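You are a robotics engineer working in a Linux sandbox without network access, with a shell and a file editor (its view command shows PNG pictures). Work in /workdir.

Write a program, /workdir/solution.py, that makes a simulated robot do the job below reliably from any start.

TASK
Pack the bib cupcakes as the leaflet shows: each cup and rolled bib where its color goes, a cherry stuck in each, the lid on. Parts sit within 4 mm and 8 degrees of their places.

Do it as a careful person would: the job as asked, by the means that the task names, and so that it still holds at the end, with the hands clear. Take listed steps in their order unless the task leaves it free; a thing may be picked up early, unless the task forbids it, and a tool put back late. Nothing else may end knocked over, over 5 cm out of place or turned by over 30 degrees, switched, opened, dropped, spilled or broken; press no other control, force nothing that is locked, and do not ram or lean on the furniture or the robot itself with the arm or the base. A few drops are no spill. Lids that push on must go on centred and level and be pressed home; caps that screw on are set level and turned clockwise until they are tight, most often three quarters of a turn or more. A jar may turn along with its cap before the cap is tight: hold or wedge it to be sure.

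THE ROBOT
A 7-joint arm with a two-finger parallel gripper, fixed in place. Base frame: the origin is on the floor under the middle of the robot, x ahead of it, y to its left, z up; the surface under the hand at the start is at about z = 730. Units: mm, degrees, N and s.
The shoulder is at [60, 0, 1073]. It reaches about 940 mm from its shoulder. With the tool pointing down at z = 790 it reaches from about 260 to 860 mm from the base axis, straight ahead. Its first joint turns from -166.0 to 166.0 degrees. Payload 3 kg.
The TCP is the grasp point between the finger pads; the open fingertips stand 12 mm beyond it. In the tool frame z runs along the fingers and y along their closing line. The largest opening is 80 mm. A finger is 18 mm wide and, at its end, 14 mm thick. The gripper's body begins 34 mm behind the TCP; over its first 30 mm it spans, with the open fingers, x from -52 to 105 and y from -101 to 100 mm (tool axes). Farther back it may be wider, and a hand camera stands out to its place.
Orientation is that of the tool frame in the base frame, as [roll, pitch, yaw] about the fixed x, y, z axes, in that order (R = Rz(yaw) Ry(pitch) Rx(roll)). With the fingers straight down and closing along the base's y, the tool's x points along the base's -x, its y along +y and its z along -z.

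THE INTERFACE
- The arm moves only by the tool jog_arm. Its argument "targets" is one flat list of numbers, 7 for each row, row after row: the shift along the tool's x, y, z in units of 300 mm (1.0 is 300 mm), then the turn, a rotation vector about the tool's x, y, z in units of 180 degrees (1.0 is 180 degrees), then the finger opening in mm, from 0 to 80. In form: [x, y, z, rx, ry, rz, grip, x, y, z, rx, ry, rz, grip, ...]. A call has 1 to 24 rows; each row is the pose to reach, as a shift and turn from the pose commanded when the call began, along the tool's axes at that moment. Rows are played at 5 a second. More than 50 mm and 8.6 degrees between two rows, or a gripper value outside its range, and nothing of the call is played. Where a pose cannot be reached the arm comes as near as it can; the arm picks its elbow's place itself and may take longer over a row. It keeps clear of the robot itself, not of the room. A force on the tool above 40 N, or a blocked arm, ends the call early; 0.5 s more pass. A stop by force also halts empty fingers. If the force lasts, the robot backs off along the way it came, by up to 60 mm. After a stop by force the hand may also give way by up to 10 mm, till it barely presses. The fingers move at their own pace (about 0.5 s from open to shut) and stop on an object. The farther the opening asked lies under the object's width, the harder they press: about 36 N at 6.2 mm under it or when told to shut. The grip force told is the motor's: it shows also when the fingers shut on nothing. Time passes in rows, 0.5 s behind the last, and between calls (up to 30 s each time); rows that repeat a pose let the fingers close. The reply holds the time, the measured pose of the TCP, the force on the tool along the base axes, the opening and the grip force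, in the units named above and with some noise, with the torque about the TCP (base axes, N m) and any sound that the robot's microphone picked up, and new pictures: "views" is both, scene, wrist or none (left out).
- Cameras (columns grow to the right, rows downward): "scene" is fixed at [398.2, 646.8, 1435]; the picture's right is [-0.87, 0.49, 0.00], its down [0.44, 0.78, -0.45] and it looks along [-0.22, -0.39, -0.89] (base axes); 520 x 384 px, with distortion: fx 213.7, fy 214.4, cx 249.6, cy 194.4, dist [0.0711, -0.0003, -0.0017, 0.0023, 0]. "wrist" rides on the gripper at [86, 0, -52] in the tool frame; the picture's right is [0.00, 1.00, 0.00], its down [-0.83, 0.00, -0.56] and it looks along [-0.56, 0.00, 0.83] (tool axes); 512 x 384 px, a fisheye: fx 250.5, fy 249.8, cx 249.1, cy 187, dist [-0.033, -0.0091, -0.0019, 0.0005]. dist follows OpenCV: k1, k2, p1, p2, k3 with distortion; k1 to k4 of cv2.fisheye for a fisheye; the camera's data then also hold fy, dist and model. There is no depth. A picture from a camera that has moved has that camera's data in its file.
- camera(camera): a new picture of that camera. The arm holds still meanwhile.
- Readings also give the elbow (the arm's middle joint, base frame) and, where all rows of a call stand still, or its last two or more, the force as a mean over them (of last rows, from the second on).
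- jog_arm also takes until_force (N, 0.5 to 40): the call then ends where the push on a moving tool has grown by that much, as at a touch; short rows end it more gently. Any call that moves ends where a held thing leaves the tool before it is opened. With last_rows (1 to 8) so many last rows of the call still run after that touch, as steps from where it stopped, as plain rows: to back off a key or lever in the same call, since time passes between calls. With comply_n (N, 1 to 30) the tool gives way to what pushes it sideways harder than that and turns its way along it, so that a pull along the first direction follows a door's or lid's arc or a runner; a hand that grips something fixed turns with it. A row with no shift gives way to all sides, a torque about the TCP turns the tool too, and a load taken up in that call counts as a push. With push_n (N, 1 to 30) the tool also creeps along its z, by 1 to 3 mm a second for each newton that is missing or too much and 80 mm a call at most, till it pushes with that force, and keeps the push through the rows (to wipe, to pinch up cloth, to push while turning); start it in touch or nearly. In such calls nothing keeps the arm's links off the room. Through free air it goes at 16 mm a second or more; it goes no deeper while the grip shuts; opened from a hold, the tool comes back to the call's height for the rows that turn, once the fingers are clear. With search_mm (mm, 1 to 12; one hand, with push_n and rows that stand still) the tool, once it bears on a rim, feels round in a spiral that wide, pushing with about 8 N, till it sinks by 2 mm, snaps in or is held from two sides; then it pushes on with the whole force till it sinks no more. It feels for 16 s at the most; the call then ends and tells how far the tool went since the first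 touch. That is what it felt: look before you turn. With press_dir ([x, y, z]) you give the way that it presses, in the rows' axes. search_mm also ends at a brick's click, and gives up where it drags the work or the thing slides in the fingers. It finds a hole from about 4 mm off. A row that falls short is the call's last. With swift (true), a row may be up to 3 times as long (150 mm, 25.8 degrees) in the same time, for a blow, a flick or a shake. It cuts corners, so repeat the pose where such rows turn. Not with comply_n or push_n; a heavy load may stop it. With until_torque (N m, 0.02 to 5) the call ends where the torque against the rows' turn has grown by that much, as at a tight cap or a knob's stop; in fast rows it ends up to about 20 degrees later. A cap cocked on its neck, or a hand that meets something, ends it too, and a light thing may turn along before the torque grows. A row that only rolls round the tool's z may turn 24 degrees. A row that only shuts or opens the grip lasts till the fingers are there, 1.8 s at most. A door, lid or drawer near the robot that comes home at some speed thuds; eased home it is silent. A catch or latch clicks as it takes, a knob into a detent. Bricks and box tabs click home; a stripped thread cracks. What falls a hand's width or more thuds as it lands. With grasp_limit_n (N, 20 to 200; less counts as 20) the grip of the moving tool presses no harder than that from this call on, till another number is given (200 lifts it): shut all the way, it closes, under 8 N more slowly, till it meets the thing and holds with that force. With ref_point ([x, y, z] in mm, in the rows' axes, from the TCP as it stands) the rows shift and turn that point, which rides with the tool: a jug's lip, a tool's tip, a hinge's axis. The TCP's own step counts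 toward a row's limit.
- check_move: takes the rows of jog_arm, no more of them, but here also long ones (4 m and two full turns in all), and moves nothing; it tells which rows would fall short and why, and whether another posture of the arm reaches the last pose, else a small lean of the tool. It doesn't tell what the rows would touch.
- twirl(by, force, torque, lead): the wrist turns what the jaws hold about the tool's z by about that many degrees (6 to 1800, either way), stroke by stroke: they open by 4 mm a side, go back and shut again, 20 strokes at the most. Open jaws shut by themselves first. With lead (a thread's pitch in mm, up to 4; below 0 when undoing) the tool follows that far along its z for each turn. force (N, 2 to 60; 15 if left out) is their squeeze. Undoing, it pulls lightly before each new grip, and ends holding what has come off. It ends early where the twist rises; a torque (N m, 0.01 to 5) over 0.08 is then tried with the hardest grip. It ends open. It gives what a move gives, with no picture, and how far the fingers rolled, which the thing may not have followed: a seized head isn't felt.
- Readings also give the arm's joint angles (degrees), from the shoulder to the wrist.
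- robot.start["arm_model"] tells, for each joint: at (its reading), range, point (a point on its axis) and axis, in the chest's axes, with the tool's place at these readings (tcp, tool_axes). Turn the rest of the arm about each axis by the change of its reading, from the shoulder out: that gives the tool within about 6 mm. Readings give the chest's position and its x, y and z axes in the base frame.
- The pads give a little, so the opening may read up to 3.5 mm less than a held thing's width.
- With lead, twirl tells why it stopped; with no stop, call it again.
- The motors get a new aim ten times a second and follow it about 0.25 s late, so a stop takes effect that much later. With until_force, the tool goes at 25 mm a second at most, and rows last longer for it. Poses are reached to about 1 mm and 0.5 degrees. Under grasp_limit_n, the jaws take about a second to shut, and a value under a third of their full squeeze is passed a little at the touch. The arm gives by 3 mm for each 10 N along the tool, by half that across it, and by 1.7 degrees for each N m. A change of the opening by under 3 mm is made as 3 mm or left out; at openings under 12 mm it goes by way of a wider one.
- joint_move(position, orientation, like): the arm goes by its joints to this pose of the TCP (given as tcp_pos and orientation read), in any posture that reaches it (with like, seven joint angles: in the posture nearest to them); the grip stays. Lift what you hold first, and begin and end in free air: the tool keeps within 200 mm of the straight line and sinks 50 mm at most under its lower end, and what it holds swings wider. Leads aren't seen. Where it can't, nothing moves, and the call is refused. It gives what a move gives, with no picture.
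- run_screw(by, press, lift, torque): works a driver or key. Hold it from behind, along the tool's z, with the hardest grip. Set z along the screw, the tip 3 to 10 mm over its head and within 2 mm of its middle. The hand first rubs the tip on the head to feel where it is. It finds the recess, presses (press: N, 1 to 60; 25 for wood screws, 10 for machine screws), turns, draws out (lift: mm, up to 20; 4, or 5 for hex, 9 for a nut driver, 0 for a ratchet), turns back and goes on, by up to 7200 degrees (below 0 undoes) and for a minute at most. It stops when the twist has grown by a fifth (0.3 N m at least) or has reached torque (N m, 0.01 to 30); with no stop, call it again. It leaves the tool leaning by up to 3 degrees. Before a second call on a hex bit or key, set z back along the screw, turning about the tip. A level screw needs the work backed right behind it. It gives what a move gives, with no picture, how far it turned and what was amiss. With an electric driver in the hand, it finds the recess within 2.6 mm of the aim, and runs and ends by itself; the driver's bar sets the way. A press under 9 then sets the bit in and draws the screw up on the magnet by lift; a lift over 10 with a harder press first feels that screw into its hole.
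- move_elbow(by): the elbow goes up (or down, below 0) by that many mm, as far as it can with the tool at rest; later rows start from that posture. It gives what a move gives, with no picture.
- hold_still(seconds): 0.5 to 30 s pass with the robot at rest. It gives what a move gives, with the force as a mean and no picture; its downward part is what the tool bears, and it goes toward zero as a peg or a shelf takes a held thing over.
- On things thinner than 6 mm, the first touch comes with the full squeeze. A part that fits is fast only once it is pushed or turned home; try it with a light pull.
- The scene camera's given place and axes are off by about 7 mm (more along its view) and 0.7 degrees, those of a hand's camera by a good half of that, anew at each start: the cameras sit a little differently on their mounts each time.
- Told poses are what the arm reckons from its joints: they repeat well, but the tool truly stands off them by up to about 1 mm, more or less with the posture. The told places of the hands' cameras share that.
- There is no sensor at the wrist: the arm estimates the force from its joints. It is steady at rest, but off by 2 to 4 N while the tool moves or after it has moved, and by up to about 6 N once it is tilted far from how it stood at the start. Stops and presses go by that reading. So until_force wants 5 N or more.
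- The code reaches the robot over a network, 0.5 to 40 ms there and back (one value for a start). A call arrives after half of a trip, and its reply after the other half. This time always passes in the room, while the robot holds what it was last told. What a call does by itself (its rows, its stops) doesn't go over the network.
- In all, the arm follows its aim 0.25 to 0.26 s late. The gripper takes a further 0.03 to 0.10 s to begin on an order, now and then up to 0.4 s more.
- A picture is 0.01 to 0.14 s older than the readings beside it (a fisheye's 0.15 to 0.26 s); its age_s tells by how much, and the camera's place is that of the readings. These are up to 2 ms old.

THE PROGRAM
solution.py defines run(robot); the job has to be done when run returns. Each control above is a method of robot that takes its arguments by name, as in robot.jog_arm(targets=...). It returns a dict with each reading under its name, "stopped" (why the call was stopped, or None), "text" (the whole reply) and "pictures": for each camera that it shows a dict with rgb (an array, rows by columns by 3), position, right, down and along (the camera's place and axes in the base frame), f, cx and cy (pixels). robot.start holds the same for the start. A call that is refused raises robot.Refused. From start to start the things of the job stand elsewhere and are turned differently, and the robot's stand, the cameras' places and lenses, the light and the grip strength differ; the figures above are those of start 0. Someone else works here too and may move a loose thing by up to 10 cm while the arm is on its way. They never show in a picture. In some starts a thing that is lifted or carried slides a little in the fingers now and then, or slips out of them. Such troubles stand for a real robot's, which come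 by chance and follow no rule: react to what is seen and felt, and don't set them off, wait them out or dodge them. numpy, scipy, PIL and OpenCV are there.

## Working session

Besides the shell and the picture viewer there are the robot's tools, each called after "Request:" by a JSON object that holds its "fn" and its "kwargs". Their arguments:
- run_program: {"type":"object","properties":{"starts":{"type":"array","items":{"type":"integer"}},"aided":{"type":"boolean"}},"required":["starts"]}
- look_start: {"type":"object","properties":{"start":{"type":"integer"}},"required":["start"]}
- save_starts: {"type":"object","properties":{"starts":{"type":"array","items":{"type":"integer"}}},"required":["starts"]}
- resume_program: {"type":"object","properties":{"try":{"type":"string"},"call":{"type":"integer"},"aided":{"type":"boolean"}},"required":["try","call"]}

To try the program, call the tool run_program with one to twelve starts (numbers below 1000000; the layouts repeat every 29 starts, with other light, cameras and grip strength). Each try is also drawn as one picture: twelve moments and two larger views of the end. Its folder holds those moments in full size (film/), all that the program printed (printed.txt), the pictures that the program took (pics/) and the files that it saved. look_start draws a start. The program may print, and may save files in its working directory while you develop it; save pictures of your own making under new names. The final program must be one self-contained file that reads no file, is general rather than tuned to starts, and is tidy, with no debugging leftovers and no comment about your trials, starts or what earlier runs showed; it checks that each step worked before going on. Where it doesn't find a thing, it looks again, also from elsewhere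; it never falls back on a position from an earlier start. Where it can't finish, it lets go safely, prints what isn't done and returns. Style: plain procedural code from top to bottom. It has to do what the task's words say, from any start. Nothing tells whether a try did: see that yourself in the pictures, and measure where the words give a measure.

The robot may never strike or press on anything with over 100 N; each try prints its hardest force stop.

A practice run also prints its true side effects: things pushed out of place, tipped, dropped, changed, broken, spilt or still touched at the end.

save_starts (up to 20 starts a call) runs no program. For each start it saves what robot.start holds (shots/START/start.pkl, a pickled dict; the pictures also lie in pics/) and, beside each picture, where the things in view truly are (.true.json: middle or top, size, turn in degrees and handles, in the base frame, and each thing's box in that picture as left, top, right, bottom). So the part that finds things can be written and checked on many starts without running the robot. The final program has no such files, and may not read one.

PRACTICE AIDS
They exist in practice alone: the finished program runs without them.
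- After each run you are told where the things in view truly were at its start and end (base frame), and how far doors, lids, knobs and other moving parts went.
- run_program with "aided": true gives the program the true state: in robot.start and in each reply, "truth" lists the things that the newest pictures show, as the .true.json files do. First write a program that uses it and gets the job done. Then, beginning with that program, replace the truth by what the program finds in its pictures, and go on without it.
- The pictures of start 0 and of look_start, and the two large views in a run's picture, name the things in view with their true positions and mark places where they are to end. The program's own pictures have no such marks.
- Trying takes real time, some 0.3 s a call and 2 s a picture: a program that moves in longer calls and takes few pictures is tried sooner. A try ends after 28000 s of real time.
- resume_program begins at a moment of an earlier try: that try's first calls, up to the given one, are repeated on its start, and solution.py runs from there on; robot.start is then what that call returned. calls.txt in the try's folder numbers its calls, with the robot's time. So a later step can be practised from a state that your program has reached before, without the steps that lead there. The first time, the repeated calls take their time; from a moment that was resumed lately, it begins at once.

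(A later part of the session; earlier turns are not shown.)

```bash
cd /workdir; cat src/c_see.py
```

```text
# ---------------------------------------------------------------- pictures

# Colours against the white table, as log(red / green) and log(blue / green): the pale and the strong end of each,
# the spread round that line, and the range of log brightness.
COLOURS = {
    "white": ((0.0, 0.0), (0.035, -0.07), 0.03, (-2.4, 1)), "slate": ((-0.035, 0.09), (-0.055, 0.125), 0.027, (-2, 0)),
    "blue": ((-0.15, 0.2), (-0.27, 0.33), 0.04, (-2, 0)), "green": ((-0.22, -0.09), (-0.35, -0.15), 0.05, (-2, 0)),
    "mint": ((-0.09, -0.03), (-0.14, -0.05), 0.03, (-2, 0)), "yellow": ((0.1, -0.46), (0.22, -0.85), 0.05, (-2, 0.2)),
    "pink": ((0.22, 0.05), (0.48, 0.03), 0.05, (-1.6, 0.2)), "red": ((0.75, 0.15), (1.3, 0.25), 0.13, (-2.5, 0)),
    "brown": ((0.13, -0.03), (0.42, -0.29), 0.055, (-4, -1.3)), "wood": ((0.13, -0.19), (0.2, -0.34), 0.04, (-1.9, 0.2)),
}


def lens_of(view):
    """Place and axes of the camera, with the measured error of its mount."""
    return view["p"] + view["R"] @ S["lens"][:3], view["R"] @ turn(S["lens"][3:])


def bend(view, angle):
    k = view["dist"]
    return angle * (1 + k[0] * angle ** 2 + k[1] * angle ** 4 + k[2] * angle ** 6 + k[3] * angle ** 8)


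def project(view, points):
    p, R = lens_of(view)
    q = (points - p) @ R
    out = size(q[..., :2]) + 1e-9
    return view["c"] + view["f"] * q[..., :2] * (bend(view, np.minimum(np.arctan2(out, q[..., 2]), 1.5)) / out)[..., None]


def ray(view, pixel):
    q = (np.asarray(pixel, float) - view["c"]) / view["f"]
    angles = np.linspace(0, 1.5, 600)
    angle = np.interp(size(q), bend(view, angles), angles)
    return lens_of(view)[1] @ np.r_[unit(q) * np.sin(angle), np.cos(angle)]


def sample(image, pixels):
    """Values of an image at these places; 0 outside of it."""
    flat = pixels.reshape(-1, 2).astype(np.float32)
    padded = np.zeros((-(-max(len(flat), 1) // 512) * 512, 2), np.float32)
    padded[:len(flat)] = flat
    values = cv2.remap(image, padded.reshape(-1, 512, 2), None, cv2.INTER_LINEAR)
    return values.reshape(-1, *image.shape[2:])[:len(flat)].reshape(pixels.shape[:-1] + image.shape[2:])


def open_part(view):
    """The part of the picture that the hand does not cover."""
    height, width = view["rgb"].shape[:2]
    mask = np.zeros((height, width), np.uint8)
    cv2.circle(mask, (width // 2, height // 2), width // 2 - 6, 1, -1)
    mask[[0, 1, -2, -1]] = 0
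    y = np.linspace(-110, 110, 23)
    body = project(view, world(view["tool"], np.c_[0 * y + 23, y, 0 * y - 33]))
    cv2.fillPoly(mask, [np.vstack([body, [[body[-1, 0], 999], [body[0, 0], 999]]]).round().astype(np.int32)], 0)
    pad = 1.0 if S["calibrated"] else 6.0
    outline = [(TIPS, 0, 14.2), (-6, 0, 15), (-20, 2, 28), (-36, 2, 40)]
    for side in -1, 1:
        for pair in zip(outline, outline[1:]):
            points = np.vstack([grid([-9 - pad, 9 + pad], side * (view["width"] / 2 + np.array([inner - pad, outer + pad])),
                                     [z + pad]) for z, inner, outer in pair])
            hull = cv2.convexHull(project(view, world(view["tool"], points)).round().astype(np.int32))
            cv2.fillConvexPoly(mask, hull, 0)
    return mask.astype(np.float32)


def view_of(picture):
    view = {"rgb": cv2.GaussianBlur(picture["rgb"].astype(np.float32), (0, 0), 0.7),
            "p": np.array(picture["position"]), "R": np.array([picture[k] for k in ("right", "down", "along")]).T,
            "f": np.array([picture["f"], picture["fy"]]), "c": np.array([picture["cx"], picture["cy"]]),
            "dist": picture["dist"], "tool": tool_at(S["pose"]), "width": S["width"]}
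    view["open"] = open_part(view)
    return view


def cover(view, points, grow=3):
    """Leave the part of the picture that these points span out of account."""
    hull = cv2.convexHull(project(view, points).round().astype(np.int32))
    cv2.fillConvexPoly(view["open"], hull, 0)
    cv2.polylines(view["open"], [hull], True, 0, 2 * grow)


def look():
    time.sleep(0.4)     # pictures come late: this one is to show the arm at rest
    return view_of(S["robot"].camera(camera="wrist")["pictures"]["wrist"])


def tones(rgb):
    log = np.log(rgb + 6)
    return np.stack([log[..., 0] - log[..., 1], log[..., 2] - log[..., 1], np.log(rgb.mean(-1) + 6)], -1)


def balance(views):
    """Take the bright table as white."""
    pixels = np.vstack([view["rgb"][view["open"] > 0] for view in views])
    bright = pixels[pixels.mean(1) >= np.percentile(pixels.mean(1), 60)]
    unclipped = bright[bright.max(1) <= max(245, np.percentile(bright.max(1), 20))]
    S["white"] = np.r_[np.median(tones(unclipped), 0)[:2], np.median(tones(bright)[:, 2])].astype(np.float32)


def shade(view, colour):
    """How much each pixel looks like a colour, from 0 to 1. "light" is the log brightness, "busy" marks its edges."""
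    if "light" not in view:
        tone, odds = tones(cv2.GaussianBlur(view["rgb"], (0, 0), 0.6)) - S["white"], {}
        for key, (pale, strong, spread, (dark, bright)) in COLOURS.items():
            d, span = tone[..., :2] - np.float32(pale), np.float32(strong) - np.float32(pale)
            off = size(d - np.clip(d @ span / (span @ span), 0, 1)[..., None] * span) / spread
            off = np.hypot(off, (tone[..., 2] - np.clip(tone[..., 2], dark, bright)) / 0.15)
            odds[key] = np.exp(-0.5 * off ** 1.5)
        total = sum(odds.values()) + 0.01
        view.update({key: value / total for key, value in odds.items()}, light=np.log(view["rgb"].mean(-1) + 6))
        view["busy"] = np.minimum(np.hypot(*np.gradient(tone[..., 2])) / 0.04, 1)
        view["rosy"], view["warm"] = view["red"] + view["pink"], np.ascontiguousarray(tone[..., 0])
    return view[colour]


# ---------------------------------------------------------------- fitting the edges of a thing

PROFILES = {"cup": [(20.8, 0), (26.8, 38)],
            "bib": [(18.2, 0.8), (24.1, 41.5), (19.1, 50), (12, 54.2), (5, 55.9)],
            "cherry": [(BALL * np.cos(a), BALL * np.sin(a)) for a in np.radians(np.arange(-85, 90, 10))]}


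def line(a, b, outward, colour, count):
    """Edge points from a to b: places, directions along and across the edge, and the colour on the inner side."""
    a, b = np.array(a, float), np.array(b, float)
    points = a + (b - a) * ((np.arange(count) + 0.5) / count)[:, None]
    return points, np.tile(unit(b - a), (count, 1)), np.tile(np.array(outward, float), (count, 1)), colour


def ring(middle, radius, sign, colour, count):
    across = np.array([way(a) for a in np.arange(count) * 360 / count])
    return middle + radius * across, np.cross(UP, across), sign * across, colour


def four_times(parts):
    return [(*(a @ rz(angle).T for a in part[:3]), part[3]) for angle in range(0, 360, 90) for part in parts]


def silhouette(kind, eye, colour, count):
    points = np.vstack([ring(UP * z, r, 1, colour, 48)[0] for r, z in PROFILES[kind]])
    middle = points.mean(0)
    q = (points - eye) @ align(UP, middle - eye)
    hull = points[cv2.convexHull((100 * q[:, :2] / q[:, 2:]).astype(np.float32), returnPoints=False)[:, 0]]
    hull = np.vstack([hull, hull[:1]])
    run = np.r_[0, np.cumsum(size(np.diff(unit(hull - eye), axis=0)))]
    points = np.stack([np.interp(np.arange(count) * run[-1] / count, run, hull[:, i]) for i in range(3)], -1)
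    rays = unit(points - eye)
    along = unit(np.roll(rays, 1, 0) - np.roll(rays, -1, 0))
    across = np.cross(along, rays)
    return points, along, across * np.sign((across * (points - middle)).sum()), colour


def edges(thing, eye):
    """The edges of a thing in its own frame, as seen from a place in that frame."""
    kind = thing["kind"]
    if kind == "tool":
        return [line((9, s * 48.9, -4), (9, s * 48.9, 8), (0, -s, 0), "light", 12) for s in (-1, 1)] + \
               [line((9, s * 41, 9.1), (9, s * 48, 9.1), (0, 0, -1), "light", 12) for s in (-1, 1)]
    if kind == "insert":
        return four_times([line((-74, -77.2, PLATE), (74, -77.2, PLATE), (0, -1, 0), "yellow", 30),
                           ring(np.array([40.5, 40.5, PLATE]), 26.1, -1, "yellow", 40)])
    if kind == "box":
        return four_times([line((-76, -77.9, BOX_TOP), (76, -77.9, BOX_TOP), (0, 1, 0), "light", 24),
                           line((-79, -81, BOX_TOP), (79, -81, BOX_TOP), (0, -1, 0), "light", 24),
                           line((-82, -84.5, 0), (82, -84.5, 0), (0, -1, -1), "pink", 24)])
    if kind == "tray":
        sides = four_times([line((-9, -11, 0), (9, -11, 0), (0, -1, 0), "wood", 6)])
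        return [(points + (x, y, 19), *rest) for x, y in HOLDERS for points, *rest in sides]
    if kind == "lid":
        return four_times([line((s * 5.9, -40, 78), (s * 5.9, -82, 78), (s, 0, 0), "red", 16) for s in (-1, 1)]
                          + [line((s * 5.9, -84, 6), (s * 5.9, -84, 66), (s, 0, 0), "warm", 8) for s in (-1, 1)])
    funnel = ring(UP * 55.5, 4.5, -1, "light", 48)
    if kind == "bib" and thing.get("packed"):
        return [funnel]     # its outline lies too near the rim of its cup
    parts = [silhouette(kind, eye, thing["colour"], 36 if kind == "cherry" else 90)]
    if kind == "bib" and between(eye - UP * 55.5, UP) < 66:
        parts.append(funnel)
    if thing["colour"] == "white" and between(eye - UP * 38, UP) < 60:
        parts += [ring(UP * 38, 25.3, -1, "light", 60), ring(UP * 38, 27.2, 1, "light", 40)]
    if kind == "cherry":
        side = unit(np.cross(UP, eye))
        parts += [line(s * side * 1.55 - UP * (BALL + 2), s * side * 1.55 - UP * (STICK - 1), s * side, "wood", 12)
                  for s in (-1, 1)]
        out = unit(np.cross(side, eye + UP * STICK))
        tip = 1.6 * out * np.sign(-out[2]) - UP * (STICK - 1.6)
        parts.append(line(tip - 0.4 * side, tip + 0.4 * side, -UP, "wood", 8))
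    return parts


def hidden(thing, points, eye, inset):
    """Which points a thing hides from the eye."""
    start, step = local(thing, points), (eye - points) @ thing["R"] + 1e-9
    covered = np.zeros(len(points), bool)
    for middle, half in SOLIDS[thing["kind"]]:
        o, half = start - middle, np.array(half) - inset
        if len(half) == 2:
            a, b, c = (step[:, :2] ** 2).sum(1), (o * step)[:, :2].sum(1), (o[:, :2] ** 2).sum(1) - half[0] ** 2
            root = np.sqrt(np.maximum(b * b - a * c, 0))
            one = np.c_[(-b - root) / a, (-half[1] - o[:, 2]) / step[:, 2]]
            two = np.c_[(-b + root) / a, (half[1] - o[:, 2]) / step[:, 2]]
        else:
            one, two = (-half - o) / step, (half - o) / step
        covered |= np.maximum(np.minimum(one, two).max(1), 0) < np.minimum(np.maximum(one, two).min(1), 1)
    return covered


def in_sight(view, points, thing):
    eye = lens_of(view)[0]
    seen = sample(view["open"], project(view, points)) > 0.99
    for other in S["things"]:
        itself = other["kind"] == thing["kind"] and size(middle_of(other) - middle_of(thing)) < 35
        if not itself and other["kind"] not in ("lid", "leaflet") and seen.any():
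            seen &= ~hidden(other, points + 1.5 * unit(eye - points), eye, 0.0)
    return seen


def find_edges(view, thing, reach):
    """Search across each visible edge point. Gives points, image normals, pixel offsets (nan for none), pixels per mm."""
    eye = lens_of(view)[0]
    parts = edges(thing, local(thing, eye))
    points = world(thing, np.vstack([part[0] for part in parts]))
    along, across = (np.vstack([part[i] for part in parts]) @ thing["R"].T for i in (1, 2))
    colours = np.concatenate([[part[3]] * len(part[0]) for part in parts])
    own = thing is view["tool"]
    seen = in_sight(view, points, thing) | own
    if thing["kind"] in ("box", "insert"):
        seen &= ~hidden(thing, points, eye, 0.3)
    if thing["kind"] in ("insert", "tray"):
        seen &= (across * unit(eye - points)).sum(1) < 0.1
    if thing["kind"] == "cherry":
        seen &= (colours == "red") | (size(np.cross(thing["p"] - points, unit(eye - points))) > BALL + 0.5)
    points, along, across, colours = points[seen], along[seen], across[seen], colours[seen]
    pixels = project(view, points)
    normal = unit(project(view, points + 0.1 * along) - pixels)[:, ::-1] * [1, -1]
    normal *= np.sign((normal * (project(view, points + 0.1 * across) - pixels)).sum(1))[:, None]
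    scale = view["f"][0] / size(points - eye)
    if not len(points):
        return points, normal, scale, scale
    limit = np.maximum(reach * scale, 1.6)
    s = np.arange(-int(2 * limit.max()) - 6, int(2 * limit.max()) + 7) / 2
    where = pixels[:, None] + normal[:, None] * s[:, None]
    free = (sample(view["open"], where) > 0.99) | own
    rgb = sample(view["rgb"], where)
    change = size(np.roll(rgb, 1, 1) - np.roll(rgb, -1, 1))
    match = np.zeros(change.shape)
    for colour in set(colours):
        value = sample(shade(view, colour), where[colours == colour])
        if colour in ("light", "warm"):
            match[colours == colour] = np.clip(12 * (np.roll(value, 2, 1) - np.roll(value, -2, 1)), 0, 1)
        else:
            match[colours == colour] = np.roll(value, 4, 1) - np.roll(value, -4, 1)
    if thing["kind"] in ROUND and reach < 4.5:
        shaded = (local(thing, points)[:, 2] < 36) & (colours != "wood")
        match = np.maximum(match, 0.4 * (change > 5) * shaded[:, None])
    before, after = np.roll(change, 1, 1), np.roll(change, -1, 1)
    good = (change >= before) & (change >= after) & (change > 3) & (match > 0.3) & (abs(s) <= limit[:, None]) \
        & np.roll(free, 3, 1) & np.roll(free, -3, 1)
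    score = good * match * np.sqrt(change) * (1.3 - abs(s) / limit[:, None])
    best = np.arange(len(points)), score.argmax(1)
    offset = s[best[1]] + 0.25 * (before - after)[best] / np.minimum((before + after - 2 * change)[best], -1e-6)
    return points, normal, np.where(score[best] > 0, offset, np.nan), scale


def fit(thing, views, spread, reach=8.0, frame=None, lens=False, pads=False):
    """Move a thing until its edges match the pictures. Returns the share of the visible edge points that match.

    spread is how far it may be off along and about the axes of the frame, by default level ones through its place.
    With lens, the camera's mount is fitted too; with pads, the open fingers help with that.
    """
    prior = 1 / np.r_[spread, [8, 8, 8, 1, 1, 1] if lens else []] ** 2
    total, share = np.zeros(len(prior)), 0.0
    for near in np.geomspace(reach, 1.2, 7).tolist() + [1.2] * 2:
        rows, misses, weights, matched = [], [], [], []
        pivot, R = (frame["p"], frame["R"]) if frame else (thing["p"], np.eye(3))
        for view, shape in [(v, thing) for v in views] + [(v, v["tool"]) for v in views if pads]:
            points, normal, offset, scale = find_edges(view, shape, near)
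            matched += list(abs(offset) < np.maximum(1.0 * scale, 0.8))
            points, normal, offset, scale = (a[np.isfinite(offset)] for a in (points, normal, offset, scale))
            pixels, columns = project(view, points), []
            for step in list(R.T) + [np.cross(axis, points - pivot) * np.pi / 180 for axis in R.T]:
                columns.append(project(view, points + 0.01 * step * (shape is thing)) - pixels)
            for step in np.eye(6) if lens else []:
                S["lens"] += 0.01 * step
                columns.append(project(view, points) - pixels)
                S["lens"] -= 0.01 * step
            rows.append((np.array(columns) * normal).sum(-1).T * 100)
            misses.append(offset)
            weights.append((1 if shape is thing else 3) / (1 + (offset / np.maximum(0.35 * near * scale, 0.5)) ** 2))
        rows, misses, weights = np.vstack(rows), np.concatenate(misses), np.concatenate(weights)
        if len(misses) < 8:
            return 0.0
        change = np.linalg.solve(rows.T * weights @ rows + np.diag(prior), rows.T * weights @ misses - prior * total)
        total += change
        thing["p"] = pivot + R @ change[:3] + turn(R @ change[3:6]) @ (thing["p"] - pivot)
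        thing["R"] = turn(R @ change[3:6]) @ thing["R"]
        if lens:
            S["lens"] += change[6:]
        share = np.sum(matched) / max(len(matched), 20)
    return share


# ---------------------------------------------------------------- searching for things

def probes(thing):
    """Where a thing shows which colour: colour, weight and points, each from the thing's place."""
    kind = thing["kind"]
    if kind == "leaflet":
        def face(x, up):
            return grid(x, up, [0]) @ thing["R"].T
        return [("rosy", 0.5, face(range(107, 190, 10), [73])), ("rosy", 0.4, face([147], [35, 55, 91, 111])),
                ("rosy", -0.6, face([125, 170], [55, 91])), ("rosy", 0.2, face([-50, 49], [91])),
                ("yellow", 0.5, face([-75, -52, -30], [212])), ("busy", 0.2, face([-160, -140], [55, 73]))]
    if kind == "tray":
        inner, outer = (np.vstack([grid([-x, x], range(-160, 161, 40), [10]), grid(range(-100, 101, 40), [-y, y], [10])])
                        for x, y in ((124, 179), (138, 193)))
        return [("slate", 1, inner), ("slate", -0.7, outer), ("slate", 0.5, grid([-60, 0, 60], [-120, -40, 40, 100], [10])),
                ("wood", 0.6, np.vstack([grid([x - 5, x + 5], [y - 5, y + 5], [15]) for x, y in HOLDERS]))]
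    if kind in ("box", "insert", "lid"):
        side = np.linspace(-70, 70, 8)
        parts = {"box": [("pink", 1.2, grid(side, [84], [11])), ("pink", -1.2, grid(side, [104], [11])),
                         ("pink", -1.2, grid([0, 40], [40], [11])), ("busy", 0.6, grid(side, [79.5], [BOX_TOP]))],
                 "insert": [("yellow", 1, np.vstack([grid(side, [72], [PLATE]), grid([0], [25, 50], [PLATE])])),
                            ("yellow", -1, grid([30, 50], [30, 50], [PLATE])),
                            ("yellow", -0.5, grid(side, [88], [PLATE]))],
                 "lid": [("red", 1, grid([0], range(10, 81, 10), [78])), ("red", 0.3, grid([0], [85], [30, 60])),
                         ("red", -1, grid([-18, 18], [45, 70], [78]))]}[kind]
        return [(colour, weight, np.vstack([points @ rz(a).T for a in range(0, 360, 90)]))
                for colour, weight, points in parts]
    pitch = 4 if kind == "cherry" else 9
    shape = make(kind, [0, 0, 0], thing["R"])
    height = 0 if kind == "cherry" else shell(shape)[:, 2].mean().round()
    flat = grid(pitch * np.arange(-9, 10), pitch * np.arange(-9, 10), [height])
    solid = np.vstack([flat + UP * z for z in ((-12, 0, 12) if pitch == 9 else (0,))])
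    gap = distance(shape, flat)
    parts = [(thing["colour"], 1, solid[distance(shape, solid) < -2.5]),
             (thing["colour"], -1, flat[(gap > 0.8 * pitch) & (gap < 1.8 * pitch)])]
    if thing["colour"] == "white":
        parts.append(("busy", 0.5, world(shape, ring(UP * 38, 26.5, 1, None, 16)[0]).round() // 6 * 6 + 3))
    return parts


def search(model, views, extent, yaws=(0,), count=1, apart=30):
    """The best places for a thing within an extent of its place, at its height, with their scores."""
    pitch = 2.0 if model["kind"] == "cherry" else 3.0
    parts = probes(model)
    own = yaw(model) if model["kind"] in ("box", "insert", "lid", "tray") else 0
    margin = int(max(size(part[2][:, :2]).max() for part in parts) / pitch) + 2
    inner = int(extent / pitch)
    ticks = pitch * np.arange(-inner - margin, inner + margin + 1)
    plane = np.stack([*np.meshgrid(ticks, ticks, indexing="ij"), np.zeros((len(ticks),) * 2)], -1) + model["p"]
    scores = np.zeros((len(yaws), 2 * inner + 1, 2 * inner + 1), np.float32)
    for z in {z for part in parts for z in part[2][:, 2]}:
        pixels = [project(view, plane + UP * z) for view in views]
        weights = [sample(view["open"], q) * (300 / size(plane - view["p"])) ** 3 for view, q in zip(views, pixels)]
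        for colour, weight, points in parts:
            if z in points[:, 2]:
                seen = sum(w * sample(shade(view, colour), q) for view, q, w in zip(views, pixels, weights))
                seen = cv2.GaussianBlur((seen / (sum(weights) + 1e-3)).astype(np.float32), (0, 0), 0.8)
                seen *= weight / len(points)
                for score, angle in zip(scores, yaws):
                    for i, j in (points[points[:, 2] == z] @ rz(own + angle).T / pitch).round().astype(int)[:, :2] + margin:
                        score += seen[i:i + len(score), j:j + len(score)]
    plane, best, found = plane[margin:-margin, margin:-margin], scores.max(0), []
    for _ in range(count):
        i, j = np.unravel_index(best.argmax(), best.shape)
        found.append(dict(model, p=plane[i, j], R=rz(yaws[scores[:, i, j].argmax()]) @ model["R"], score=best[i, j]))
        best[size(plane - plane[i, j]) < apart] = -9
    return found
```

```bash
cd /workdir; cat src/d_find.py
```

```text
# ---------------------------------------------------------------- reading the pictures

def fan(angles, step):
    """Directions all round that stand off from straight down by these angles."""
    return np.array([way(heading) * np.sin(angle) - UP * np.cos(angle) for angle in np.radians(angles)
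                     for heading in np.linspace(0, 360, int(360 * np.sin(angle) / step) + 1, endpoint=False)])


def heart_marks(box, view):
    """For each wall that the picture shows well, by its quarter turns from the front: how clear a heart is on it."""
    marks, eye = {}, lens_of(view)[0]
    for quarter in range(4):
        wall = dict(box, R=box["R"] @ rz(90 * quarter))
        strip = world(wall, grid(range(-70, 71, 2), [-84.5], [8, 11, 14]))
        middle = world(wall, [0, -84.5, 11])
        if size(np.diff(project(view, np.array([middle - UP * 11, middle + UP * 11])), axis=0))[0] > 9 \
                and local(wall, eye)[1] < -110 and in_sight(view, strip, box).mean() > 0.95:
            warm = sample(shade(view, "warm"), project(view, strip)).reshape(-1, 3).mean(1)
            marks[quarter] = np.convolve(warm[30:41], np.ones(4) / 4, "valid").max() - np.median(warm)
    return marks


def legs_mark(insert, views):
    """Above 0 if the insert's folded legs, and so its tab, run along its x axis; below 0 if across."""
    total = weights = 1e-9
    for view, quarter in itertools.product(views, range(4)):
        side = dict(insert, R=insert["R"] @ rz(90 * quarter))
        points = world(side, grid(range(-50, 51, 5), [-77.2], [8]))
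        seen = in_sight(view, points, insert) & (local(side, lens_of(view)[0])[1] < -77)
        high = size(project(view, points + UP * 10) - project(view, points))
        weight = seen * np.maximum(high - 1.2, 0)
        total += (-1) ** quarter * weight @ (2 * sample(shade(view, "yellow"), project(view, points)) - 1)
        weights += weight.sum()
    return total / weights


def showing(thing, views):
    """The share of a cup, bib or cherry that shows its colour where it is thought to be; None if it is out of sight."""
    spread = grid([-1, 0, 1], [-1, 0, 1], [0])
    points = world(thing, {"cup": spread * 12 + UP * 36, "bib": spread * 10 + UP * 48, "cherry": spread * 3}[thing["kind"]])
    values = np.concatenate([sample(shade(view, thing["colour"]), project(view, points))[in_sight(view, points, thing)]
                             for view in views])
    return values.mean() if len(values) > 4 else None


def aim_stick(cherry, views, directions):
    """Turn a cherry so that its stick points in that one of the directions where the pictures show it best."""
    marks, run = 0, np.r_[12:34, 36:42]
    for view in views:
        points = cherry["p"] + run[:, None, None] * directions
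        side = 4.5 * unit(np.cross(directions, lens_of(view)[0] - cherry["p"]))
        on, left, right = (sample(shade(view, "wood"), project(view, points + s * side)) for s in (0, 1, -1))
        marks += np.where(run < STICK, 1 / 22, -1 / 12) @ ((on - (left + right) / 2) * sample(view["open"], project(view, points)))
    cherry["R"] = align(-UP, directions[marks.argmax()])
    return marks.max() / len(views)


def floor_at(p):
    """Height of the surface that a loose thing at this place rests on."""
    return TRAY_FLOOR if (abs(local(S["tray"], p)[:2]) < [130, 185]).all() else TABLE


def refit(thing, views, reach=8.0):
    """Fit a thing that rests where it is thought to, within what its support allows."""
    spread = {"tray": [5, 5, 0.01, 0.01, 0.01, 3], "insert": [9, 9, 1, 1, 1, 5], "lid": [9, 9, 0.2, 0.2, 0.2, 5],
              "cherry": [5, 5, 0.01, 0.01, 0.01, 3]}.get(thing["kind"], [9, 9, 0.01, 0.01, 0.01, 5])
    thing["share"] = fit(thing, views, spread, reach)
    return thing["share"]


def posed(thing, middle, heading, angle):
    """A copy of a round thing with its middle at a place and its axis leaning by an angle towards a heading."""
    R = rz(heading) @ turn([0, angle, 0])
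    return dict(thing, R=R, p=middle - R[:, 2] * MIDDLE[thing["kind"]])


def rested(thing):
    """A copy of a round thing, raised or lowered until it touches the tray or the table."""
    angle = np.radians(lean(thing))
    height = max(r * np.sin(angle) - z * np.cos(angle) for r, z in PROFILES[thing["kind"]])
    return dict(thing, p=np.r_[thing["p"][:2], floor_at(middle_of(thing)) + height])


def find_loose(kind, colour, count, views, middle, extent):
    """The cups or bibs of a colour that the pictures show standing or lying outside the box."""
    found = []
    for thing in search(make(kind, np.r_[middle[:2], TRAY_FLOOR], colour=colour), views, extent, count=count + 3, apart=40):
        if thing["score"] > 0.4 and min(abs(local(S[key], thing["p"])[:2]).max() for key in ("box", "lid")) > 100:
            upright = [rested(dict(thing, p=thing["p"] + shift)) for shift in (0, *(9 * way(a) for a in (0, 120, 240)))]
            best = max(upright, key=lambda each: refit(each, views, 12))
            if best["share"] < 0.7 and len(found) < count:
                lying = [rested(posed(thing, middle_of(thing), heading, 81)) for heading in range(0, 360, 30)]
                best = max([best] + lying, key=lambda each: refit(each, views, 12) - 0.12 * (lean(each) > 45))
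            if best["share"] > 0.35 and all(size(middle_of(best) - middle_of(other)) > 35 for other in found):
                found.append(best)
    return sorted(found, key=lambda thing: -thing["score"] - thing["share"])[:count]


def blocks():
    """Where the balls of the cherries are when they stand straight in their blocks."""
    return world(S["tray"], [[x, y, 39.5] for x, y in HOLDERS])


def find_cherries(count, views, middle, extent):
    """The cherries that stand in their blocks or lie about, from pictures that were taken from different places."""
    found, views = [], [dict(view, open=view["open"].copy()) for view in views]
    for place in blocks():
        cherry = search(make("cherry", place, colour="red"), views, 5)[0]
        if min([1] + [s for s in (showing(cherry, [view]) for view in views) if s is not None]) > 0.5 and cherry["score"] > 0.5:
            found.append(cherry)
    for cherry in found:
        for view in views:
            cover(view, world(cherry, corners("cherry")[:24] * 0.8), 1)
    lying = search(make("cherry", np.r_[middle[:2], TRAY_FLOOR + BALL - 2], colour="red"), views, extent, count=12, apart=14)
    for cherry in lying:
        if cherry["score"] > 0.4 and all(distance(S[key], cherry["p"]) > 12 for key in ("box", "lid", "leaflet")):
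            cherry["p"][2] = floor_at(cherry["p"]) + BALL
            if refit(cherry, views, 5) > 0.15:
                aim_stick(cherry, views, fan([78], 4))
                found.append(cherry)
    return found[:count]


# ---------------------------------------------------------------- looking round

def overlook(p, height, ahead=0.27, turns=(0, 35, -35, 70)):
    """Poses from which the camera sees a place well, the best first."""
    poses = [aimed(p, bearing(p) + angle, tilt) for angle in turns for tilt in (0, -10, 10, -20, 20, 30)]
    return [shifted(pose, axes(pose) @ [ahead * height, 0, -height]) for pose in poses]


def visit(poses):
    """A picture from the first of these poses that the arm gets to, as a list: empty if it gets to none."""
    if not travel(poses):
        return []
    square_up()
    view = look()
    if S["load"] is not None and S["load"]["kind"] != "lid":
        cover(view, shell(outside(view["tool"], S["load"])))
    return [view]


def keep(thing):
    """Enter the only thing of its kind."""
    S["things"] = [other for other in S["things"] if other["kind"] != thing["kind"]] + [thing]
    S[thing["kind"]] = thing


def forget(thing):
    S["things"] = [other for other in S["things"] if other is not thing]


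def glance(angle):
    return visit([aimed(way(angle) * 450 + UP * 1060, angle)])


def find_large(kind, views):
    """The best match for the tray, insert, lid or leaflet round the box."""
    box = S["box"]["p"]
    if kind == "leaflet":
        model = make(kind, box + way(bearing(box)) * 220, turn([58, 0, 0]))
        return search(model, views, 220, bearing(box) - 90 + np.arange(-45, 46, 3))[0]
    if kind == "tray":
        return search(make(kind, box), views, 500, range(0, 360, 4))[0]
    return search(make(kind, box + UP * 5), views, 560, range(0, 90, 4))[0]


def survey():
    """Look over the table from high up until the box and what stands round it are found."""
    start = bearing(S["pose"])
    angles, views, boxes, wanted = [], [], [], [start]
    while wanted and len(angles) < 10:
        angles.append(wanted[0])
        views += glance(wanted[0])
        balance(views)
        boxes += search(make("box", way(wanted[0]) * 650 + UP * TABLE), views[-1:], 520, range(0, 90, 5))
        box = max(boxes, key=lambda thing: thing["score"])
        wanted = [bearing(box["p"]) + angle for angle in (0, -27, 27) if box["score"] > 0.7]
        wanted += [start + angle for angle in (45, -45) if box["score"] < 0.85]
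        wanted = [angle for angle in wanted if min(abs(angle - np.array(angles))) > 10]
    keep(search(make("box", box["p"]), views, 60, range(0, 90, 2))[0])
    for kind, least in ("tray", 1.0), ("insert", 0.5), ("lid", 0.45), ("leaflet", 0.85):
        thing = find_large(kind, views)
        for angle in -50, 50:
            if thing["score"] < least:
                views += glance(bearing(box["p"]) + angle)
                thing = find_large(kind, views)
        if thing["score"] < least and kind != "leaflet":
            raise Trouble("the %s was not found" % kind)
        keep(thing)
    outline = np.vstack([shell(S[kind]) for kind in ("box", "tray", "insert", "lid")] + [S["leaflet"]["p"], UP])
    S["area"] = cv2.convexHull(outline[:, :2].astype(np.float32))
    return views


def calibrate(far):
    """Measure how the hand's camera sits on its mount, from pictures of the insert from all round."""
    insert, near = S["insert"], []
    for angle, tilt in (-90, -25), (0, 0), (90, 0):
        heading = bearing(insert["p"]) + angle
        near += visit([aimed(insert["p"] + UP * up + way(heading) * tilt / 2.5, heading + more, tilt)
                       for more in (0, -20, 20) for up in (115, 140, 165)])
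    fit(insert, far + near, [20, 20, 10, 3, 3, 10], 12, lens=True)
    share = fit(insert, far + near, [20, 20, 10, 3, 3, 10], 4, lens=True, pads=True)
    if share < 0.85 or len(near) < 2:
        S["lens"] = np.zeros(6)
        raise Trouble("the pictures of the insert do not agree")
    S["calibrated"] = True
    if legs_mark(insert, far + near) < 0:
        insert["R"] = insert["R"] @ rz(90)
    for kind, turns in ("box", range(-6, 7)), ("tray", range(-6, 7)), ("lid", range(-6, 7)), ("leaflet", range(-6, 7, 2)):
        keep(search(S[kind], far, 25, turns)[0])
    refit(S["lid"], far + near, 6)


def move_box(box):
    """Enter the box's new place; what is packed goes with it."""
    for thing in S["things"]:
        if thing.get("packed"):
            thing.update(outside(box, inside(S["box"], thing)))
    S["box"].update(box)


def track_box(views, reach=6.0):
    """Measure the box again where it was. Returns whether it is there."""
    box = dict(S["box"])
    found = bool(views) and refit(box, views, reach) > 0.4
    if found:
        move_box(box)
    return found


def follow_up(thing, views):
    """Measure a packed thing again, which may have shifted a little in the box."""
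    again = dict(thing)
    if views and fit(again, views, [2, 2, 0.01, 0.01, 0.01, 1], 3) > 0.6:
        thing.update(again)


def find_box():
    """Look for the box round its last place, from more and more sides."""
    old, views = dict(S["box"]), []
    for aside in 0, 170, -170:
        views += visit(overlook(old["p"] + way(bearing(old["p"]) + 90) * aside, 280))
        move_box(search(old, views, 160, range(-44, 45, 2))[0] if views else old)
        if S["box"].get("score", 0) > 0.7 and track_box(views):
            return
    move_box(old)
    raise Trouble("the box was not found")


def find_front():
    """Look at the walls of the box until the heart shows, and turn the box's frame to that wall."""
    box, plain = S["box"], []
    for quarter in sorted(range(4), key=lambda q: abs(wrap(yaw(box) + 90 * q + 60 - bearing(box["p"])))):
        heading = yaw(box) + 90 * quarter + 90
        views = visit([aimed(box["p"] + UP * 120 - way(heading) * back, heading, tilt)
                       for back, tilt in ((70, 0), (70, -12), (55, -12), (55, -25), (30, -25))])
        if views and not track_box(views, 10):
            find_box()
            raise Trouble("the box has moved")
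        mark = heart_marks(box, views[0]).get(quarter) if views else None
        if mark is not None and mark > 0.12:
            break
        if mark is not None and mark < 0.05:
            plain.append(quarter)
    else:
        if len(plain) != 3:
            raise Trouble("the heart on the box was not found")
        quarter = 6 - sum(plain)
    box["R"] = box["R"] @ rz(90 * quarter)
    S["front"] = True


def find_flat(kind):
    """Look for the insert or the lid round its last place, where it may lie askew on something."""
    old, views = S[kind], []
    place = np.r_[old["p"][:2], TABLE]
    for aside in 0, 150, -150:
        views += visit(overlook(place + way(bearing(place) + 90) * aside, 270))
        if len(views) > 1:
            starts = [search(make(kind, place + UP * z), views, 220, range(0, 90, 3))[0] for z in (5, 22, 40)]
            thing, level = dict(max(starts, key=lambda start: start["score"])), starts[0]
            for reach in 14, 6:
                thing["share"] = fit(thing, views, [10, 10, 10, 8, 8, 5], reach)
            if refit(level, views) > thing["share"] - 0.1:
                thing = level
            if thing["score"] > 0.35 and thing["share"] > 0.55:
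                if kind == "insert" and legs_mark(thing, views) < 0:
                    thing["R"] = thing["R"] @ rz(90)
                keep(thing)
                return thing
    raise Trouble("the %s was not found" % kind)


def sort_of(thing):
    return thing["kind"], thing["colour"]


def missing(sort):
    """How many things of a kind and colour are not packed yet."""
    return sum(task[:2] == sort for task in open_tasks())


def read_tray(sort):
    """Look over the tray afresh and enter what is on it. Returns the loose things of one kind and colour."""
    views, found = [], []
    for angle, ahead, height in (0, 0.27, 225), (70, 0.1, 215), (-45, 0.27, 260), (140, 0.2, 300):
        views += visit(overlook(S["tray"]["p"] + UP * 5, height, ahead, [angle, angle * 0.7 + 15]))
        if len(views) < (2 if sort[0] == "cherry" else 1):
            continue
        tray = search(S["tray"], views, 130, range(-30, 31, 2))[0]
        if tray["score"] > 1 and refit(tray, views) > 0.3:
            keep(tray)
        S["things"] = [thing for thing in S["things"] if thing["kind"] not in ROUND or thing.get("packed")]
        middle, complete = S["tray"]["p"], True
        for other in [("bib", bib) for _, _, bib in PLAN] + [("cup", "brown"), ("cup", "white")]:
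            found = find_loose(*other, missing(other), views, middle, 290) if missing(other) else []
            complete &= len(found) == missing(other) and all(lean(thing) < 45 for thing in found)
            S["things"] += found
        if sort[0] == "cherry":
            S["things"] += find_cherries(missing(sort), views, middle, 290)
        else:
            S["things"] += [make("cherry", place, colour="red") for place in blocks()]
        found = [thing for thing in S["things"] if sort_of(thing) == sort and not thing.get("packed")]
        if found and (complete or len(views) > 1):
            break
    return found


def views_round(p, height, ahead=0.0):
    """Pictures of a place from two sides."""
    S["opening"] = 80.0
    views = visit(overlook(p, height, ahead, [np.clip(S["pose"][3] - bearing(p), -40, 130), 45, 0]))
    first = S["pose"][3] - bearing(p)
    side = 1 if first < 45 else -1
    return views + visit(overlook(p, height, ahead, [first + side * angle for angle in (100, 70, -70, 45)]))


def examine(thing):
    """Find a round thing's place and attitude afresh from two sides, whatever it rests on. Returns the pictures."""
    middle, kind = middle_of(thing), thing["kind"]
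    views = views_round(middle, 75 if kind == "cherry" else 110)
    if len(views) < 2:
        raise Trouble("no way to look at the %s" % name(thing))
    if kind == "cherry":
        best = max((search(dict(thing, p=middle + UP * z, R=np.eye(3)), views, 20)[0] for z in range(-12, 13, 3)),
                   key=lambda each: each["score"])
        fit(best, views, [4, 4, 4, 0.01, 0.01, 0.01], 4)
        best["mark"] = aim_stick(best, views, fan(range(36, 111, 4), 4))
        if best["mark"] < 0.6:
            best["R"] = np.eye(3)
    else:
        same = dict(thing)
        starts = [posed(thing, middle, heading, angle) for angle, step in ((0, 360), (40, 60), (81, 30))
                  for heading in range(0, 360, step)]
        for start, reach in itertools.product(starts, (12, 4)):
            start["share"] = fit(start, views, [8, 8, 8, 12, 12, 12], reach, make("frame", middle_of(start)))
        best = max(starts, key=lambda start: start["share"])
        if refit(same, views) > best["share"] - 0.12:
            best = same
    if best["score"] < 0.7 if kind == "cherry" else best["share"] < 0.5:
        raise Trouble("the %s is not where it was" % name(thing))
    thing.update(best)
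    return views


def spots_near(sort, place):
    """Where two pictures of a place seem to show a round thing: on the table, on the tray or in the box."""
    views = views_round(place, 240, 0.2)
    for view, thing in itertools.product(views, S["things"]):
        if sort_of(thing) == sort:
            cover(view, shell(thing), 1)
    low, step, high = (6, 8, 72) if sort[0] == "cherry" else (-2, 12, 50)
    areas = [(place + UP * low, 240)]
    if size(S["box"]["p"] - place) < 260:
        areas += [(np.r_[S["box"]["p"][:2], TRAY_FLOOR + z], 85) for z in range(low + step, high, step)]
    spots = [spot for middle, extent in areas if views
             for spot in search(make(sort[0], middle, colour=sort[1]), views, extent, count=4)
             if spot["score"] > 0.35 and min(distance(S[key], middle_of(spot)) for key in ("box", "lid", "leaflet")) > 3]
    spots.sort(key=lambda spot: -spot["score"])
    return [spot for i, spot in enumerate(spots) if all(size(spot["p"] - other["p"]) > 35 for other in spots[:i])]


def find_fallen(sort, place):
    """Look for a round thing near a place, and then farther and farther from it."""
    place = np.r_[place[:2], TRAY_FLOOR]
    others = [way(bearing(S["box"]["p"]) + angle) * reach + UP * TRAY_FLOOR
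              for reach, angles in ((430, (-80, -40, 0, 40, 80)), (760, (-65, -39, -13, 13, 39, 65))) for angle in angles]
    others = [p for p in others if over_work(p) and size(p - place) > 120]
    for middle in [place] + sorted(others, key=lambda p: size(p - place)):
        for thing in spots_near(sort, middle)[:3]:
            S["things"].append(thing)
            try:
                examine(thing)
                return thing
            except Trouble:
                forget(thing)
    raise Trouble("no %s was found" % name(make(sort[0], place, colour=sort[1])))


def measure_stick(cherry):
    """Find which way the stick of a lying cherry points, from both of its sides."""
    planes = []
    for angles in (90, 60, 120), (-90, -60, -120), (0,), (180,):
        headings = [bearing(cherry["R"][:, 2]) + angle - bearing(cherry["p"]) for angle in angles]
        for view in visit(overlook(cherry["p"], 70, 0, headings)) if len(planes) < 2 else []:
            cherry["p"] = search(dict(cherry, R=np.eye(3)), [view], 12)[0]["p"]
            refit(cherry, [view], 3)
            if aim_stick(cherry, [view], fan([78], 4)) < 0.2 or fit(cherry, [view], [5, 5, 0.01, 3, 3, 3], 2) < 0.5:
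                raise Trouble("the cherry is not where it was")
            planes.append(unit(np.cross(lens_of(view)[0] - cherry["p"], cherry["R"][:, 2])))
    if len(planes) == 2 and size(np.cross(*planes)) > 0.3:
        axis = unit(np.cross(*planes))
        cherry["R"] = align(UP, axis * np.sign(axis @ cherry["R"][:, 2]))
    if 70 < lean(cherry) < 85 and abs(rested(cherry)["p"][2] - cherry["p"][2]) < 3:
        cherry.update(rested(posed(cherry, cherry["p"], bearing(cherry["R"][:, 2]), 78)))
```

```bash
cd /workdir; cat dev/hook.py dev/mk.sh dev/tr.sh dev/ev.sh dev/lg.py dev/cr.py; ls runs/032_start203
```

```text
# ---------------- dev: recording and tracing
import pickle, time, copy, traceback
np.set_printoptions(suppress=True, precision=1, linewidth=170)
KIND={'cupcake box':'box','card insert':'insert','clear lid':'lid','baking cup':'cup','rolled bib':'bib','felt cherry pick':'cherry','bib tray':'tray'}
class Rec:
    def __init__(s, robot):
        s.r = robot; s.start = robot.start; s.Refused = robot.Refused; s.log = []; s.n = 0; s.pic = 0; s.stack = []; s.shares = []
        s.truth = robot.start.get('truth', []); s.add('start', {}, robot.start); s.out = open('trace.txt', 'w')
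    def add(s, call, kw, rep):
        e = {k: v for k, v in rep.items() if k not in ('pictures', 'text')}
        e['n'] = s.n; e['call'] = call; e['tag'] = '/'.join(s.stack); e['kw'] = {k: v for k, v in kw.items() if k != 'targets'}
        e['row'] = kw.get('targets', [])[-7:]
        e['text'] = [l for l in rep['text'].split('\n') if l.split(':')[0] not in rep]
        e['pictures'] = {c: {k: v for k, v in p.items() if k != 'rgb'} for c, p in (rep.get('pictures') or {}).items()}
        if e['pictures'] and 'truth' in rep: s.truth = rep['truth']
        if e['pictures'] and s.n: s.pic += 1
        if s.n: e['S'] = copy.deepcopy({k: v for k, v in S.items() if k not in ('robot', 'arm')})
        s.log.append(e)
        if s.n and rep.get('stopped'): say('STOP', rep['stopped'][:70], np.array(rep['tcp_pos']), 'F', np.array(rep['wrist_force']), 'w', rep['gripper_width'])
        if call == 'joint_move': say('elbow', np.array(rep['joint angles']).round(), 't', rep['time_s'], 'moved', np.array(rep['tcp_pos']) - S['pose'][:3])
        for k in rep:
            if 'sound' in k: say('SOUND', rep[k])
    def __getattr__(s, call):
        def f(**kw):
            rep = getattr(s.r, call)(**kw); s.n += 1; s.add(call, kw, rep); return rep
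        return f
def say(*a):
    R = S['robot']; print('c%d p%d %s:' % (R.n, R.pic, '/'.join(R.stack[-2:])), *a, file=R.out, flush=True)
def versus(t):
    mid = world(t, UP * {'box':18,'insert':24,'lid':48,'cup':19,'bib':28,'tray':9,'cherry':-12.7}.get(t['kind'], 0))
    T = [x for x in S['robot'].truth if KIND.get(x['name']) == t['kind']]
    if not T: return 'at %s lean %.0f' % (t['p'], lean(t))
    x = min(T, key=lambda x: size(mid - x['centre'])); out = 'err %s' % (mid - x['centre'])
    if t['kind'] in ('box', 'insert', 'lid', 'tray'): out += ' yaw %.1f' % wrap(yaw(t) - x['yaw'], 90)
    if t['kind'] == 'cherry' and x['tilt'] > 45: out += ' dir %.0f' % wrap(bearing(-t['R'][:, 2]) - x['yaw'] - 90)
    return out + ' lean %.1f/%d' % (lean(t), x['tilt'])
def trace(fname):
    f = globals()[fname]
    def g(*a, **k):
        R = S['robot']; R.stack.append(fname); t0 = time.process_time()
        try: r = f(*a, **k)
        except Trouble as e:
            if not getattr(e, 'said', 0): say('TROUBLE', e); e.said = 1
            raise
        finally: R.stack.pop()
        if fname == 'take': say('took', name(S['load']), 'pose', S['pose'].round(), 'w', S['width'], 'j', S['joints'].round())
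        if fname == 'lower': say('seated' if r else 'JAM', 'pose', S['pose'], 'dz %.1f' % (S['pose'][2] - a[0][2]), 'j', S['joints'].round())
        if fname in ('examine', 'find_flat'): t = a[0] if fname == 'examine' else r; say(fname, name(t), t['p'], versus(t), {k: round(float(t[k]), 2) for k in ('score', 'share', 'mark') if k in t})
        if fname == "spots_near": say("spots", a[1], [(t["p"].round().tolist(), round(float(t["score"]), 2)) for t in r])
        if fname == 'sweep': say('swept to', r['p'])
        if fname == 'measure_load': say('load', S['load']['p'], S['load']['R'][:, 2].round(2).tolist(), 'w', S['width'], versus(outside(tool_at(S['pose']), S['load'])), R.shares[0], max(R.shares), len(R.shares)); R.shares = []
        if fname == 'measure_stick': say('stick', versus(a[0]))
        if fname == 'calibrate': say('lens', S['lens'].round(2).tolist(), [(t['kind'], round(float(t.get('score', 0)), 2)) for t in S['things']])
        if fname == 'plan_grip' and (r is None or time.process_time() - t0 > 3): say('plan', r, '%.1fs' % (time.process_time() - t0))
        if fname == 'read_tray': say('tray', [(name(t) + '*' * int(lying(t)), round(float(t.get('share', t.get('score', 0))), 2)) for t in S['things'] if t['kind'] in ROUND and 'score' in t and not t.get('packed')])
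        return r
    globals()[fname] = g
for _n in '''survey calibrate find_front find_box inspect read_tray take check_near plan_grip bring measure_load let_go confirm measure_stick lay_out
  lifts_tray spots_near lower examine find_flat find_fallen sweep put_back recover withdraw'''.split():
    if _n in globals(): trace(_n)
_fit = fit
def fit(t, *a, **k):
    q = _fit(t, *a, **k)
    if not {'read_tray', 'measure_load', 'examine', 'measure_stick'} & set(S['robot'].stack): say('fit', name(t), '%.2f' % q, versus(t))
    if 'measure_load' in S['robot'].stack: S['robot'].shares.append(round(float(q), 2))
    return q
_run = run
RESUME = None
if RESUME:
    import base64, zlib
    _begin = begin
    def begin(robot):
        old, arm_model = pickle.loads(zlib.decompress(base64.b64decode(RESUME)))
        robot.start = dict(arm_model, **robot.start); start = robot.start
        robot.start = dict(start, **arm_model); _begin(robot); S.update(old)
        for kind in ('box', 'tray', 'insert', 'lid', 'leaflet'): S[kind] = next((t for t in S['things'] if t['kind'] == kind), S[kind])
        if 'orientation' in start: note(start)
def run(robot):
    R = Rec(robot); S['robot'] = R
    try: _run(R)
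    except Exception: say(traceback.format_exc()); raise
    finally: pickle.dump(R.log, open('log.pkl', 'wb'))
#!/bin/bash
# mk.sh [clean | resume RUN CALL]: build solution.py from src (with the dev hook unless "clean")
cd /workdir; if [ "$1" = clean ]; then cat src/*.py > solution.py; else cat src/*.py dev/hook.py > solution.py; fi
if [ "$1" = resume ]; then python - "$2" "$3" <<'P'
import sys,pickle,base64,zlib
L=pickle.load(open('/workdir/runs/%s/log.pkl'%sys.argv[1],'rb')); old=L[int(sys.argv[2])]['S']
start={k:L[0][k] for k in ('arm_model','chest position','orientation','joint angles','tcp_pos','gripper_width','grasp_force')}
s=open('solution.py').read().replace('RESUME = None','RESUME = %r'%base64.b64encode(zlib.compress(pickle.dumps((old,start)))).decode()); open('solution.py','w').write(s)
P
fi
python -m pyflakes solution.py 2>/dev/null | head; python -c "import ast;ast.parse(open('/workdir/solution.py').read())"; wc -l solution.py
#!/bin/bash
# tr.sh RUN FROM TO : compact trace between call numbers
awk -v a=${2:-0} -v b=${3:-9999} '{n=substr($1,2)+0; if(n>=a&&n<=b)print}' /workdir/runs/$1*/trace.txt | sed 's/stopped in row [0-9]*: the force on the tool changed by as much as was aske\?d\?/force/; s/  */ /g' | cut -c1-${4:-170}
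#!/bin/bash
# ev.sh RUN FROM TO: the notable events of a trace
./tr.sh $1 ${2:-0} ${3:-9999} ${4:-140} | grep -v 'fit box\|find_flat\|: elbow\|calibrate\|confirm: fit\|bring: fit\|STOP force\|survey'
# load a traced run: E=load(dir); v=at(E,picture number) restores S as it was and gives the view
from off import *
import copy
def load(d):
    d=glob.glob('/workdir/runs/%s*'%d)[0] if not d.startswith('/') else d
    L=pickle.load(open(d+'/log.pkl','rb')); R=Fake(); R.start=L[0]; begin(R)
    files=sorted(glob.glob(d+'/pics/*_wrist.png'),key=lambda f:int(os.path.basename(f).split('_')[0]))
    E=[e for e in L if 'wrist' in e['pictures']]
    files=files[-len(E):] if len(files)>=len(E) else [None]*(len(E)-len(files))+files
    for e,f in zip(E,files): e['file']=f
    return E
def at(E,i):
    e=E[i]; S.update(copy.deepcopy(e['S'])); p=dict(e['pictures']['wrist']); p['rgb']=cv2.imread(e['file'])[:,:,::-1]
    v=view_of(p); v['truth']=e.get('truth',[]); v['tag']=e['tag']; v['raw']=p['rgb']; return v
if __name__=='__main__':
    # lg.py run cols scale overlay pics...
    E=load(sys.argv[1]); sc=float(sys.argv[3]); ims=[]
    for i in map(int,sys.argv[5:]):
        v=at(E,i); im=canvas(v,sc)
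        if int(sys.argv[4]) and 'white' in S:
            for t in S['things']+([outside(v['tool'],S['load'])] if S['load'] else []):
                if t['kind']!='leaflet' and size(t['p']-v['p'])<330: show(im,v,t,sc,int(sc>1.5))
        im=im[::-1,::-1].copy(); cv2.putText(im,'%d %s'%(i,v['tag'].split('/')[-1]),(3,14),0,.5,(0,255,255),1); ims.append(im)
    tile(ims,int(sys.argv[2]))
# cr.py run cols half scale x y z pics... : crops round a place
from lg import *
E=load(sys.argv[1]); h=int(sys.argv[3]); sc=float(sys.argv[4]); P=np.array(list(map(float,sys.argv[5:8]))); ims=[]
for i in map(int,sys.argv[8:]):
    v=at(E,i); im=canvas(v,sc); u=project(v,P)*sc
    im=cv2.getRectSubPix(im,(int(2*h*sc),)*2,(float(u[0]),float(u[1])))[::-1,::-1].copy()
    cv2.putText(im,'%d %s'%(i,v['tag'].split('/')[-1]),(3,14),0,.5,(0,255,255),1); ims.append(im)
tile(ims,int(sys.argv[2]))
calls.txt
film
film.png
log.pkl
pics
printed.txt
solution.py
trace.txt
```

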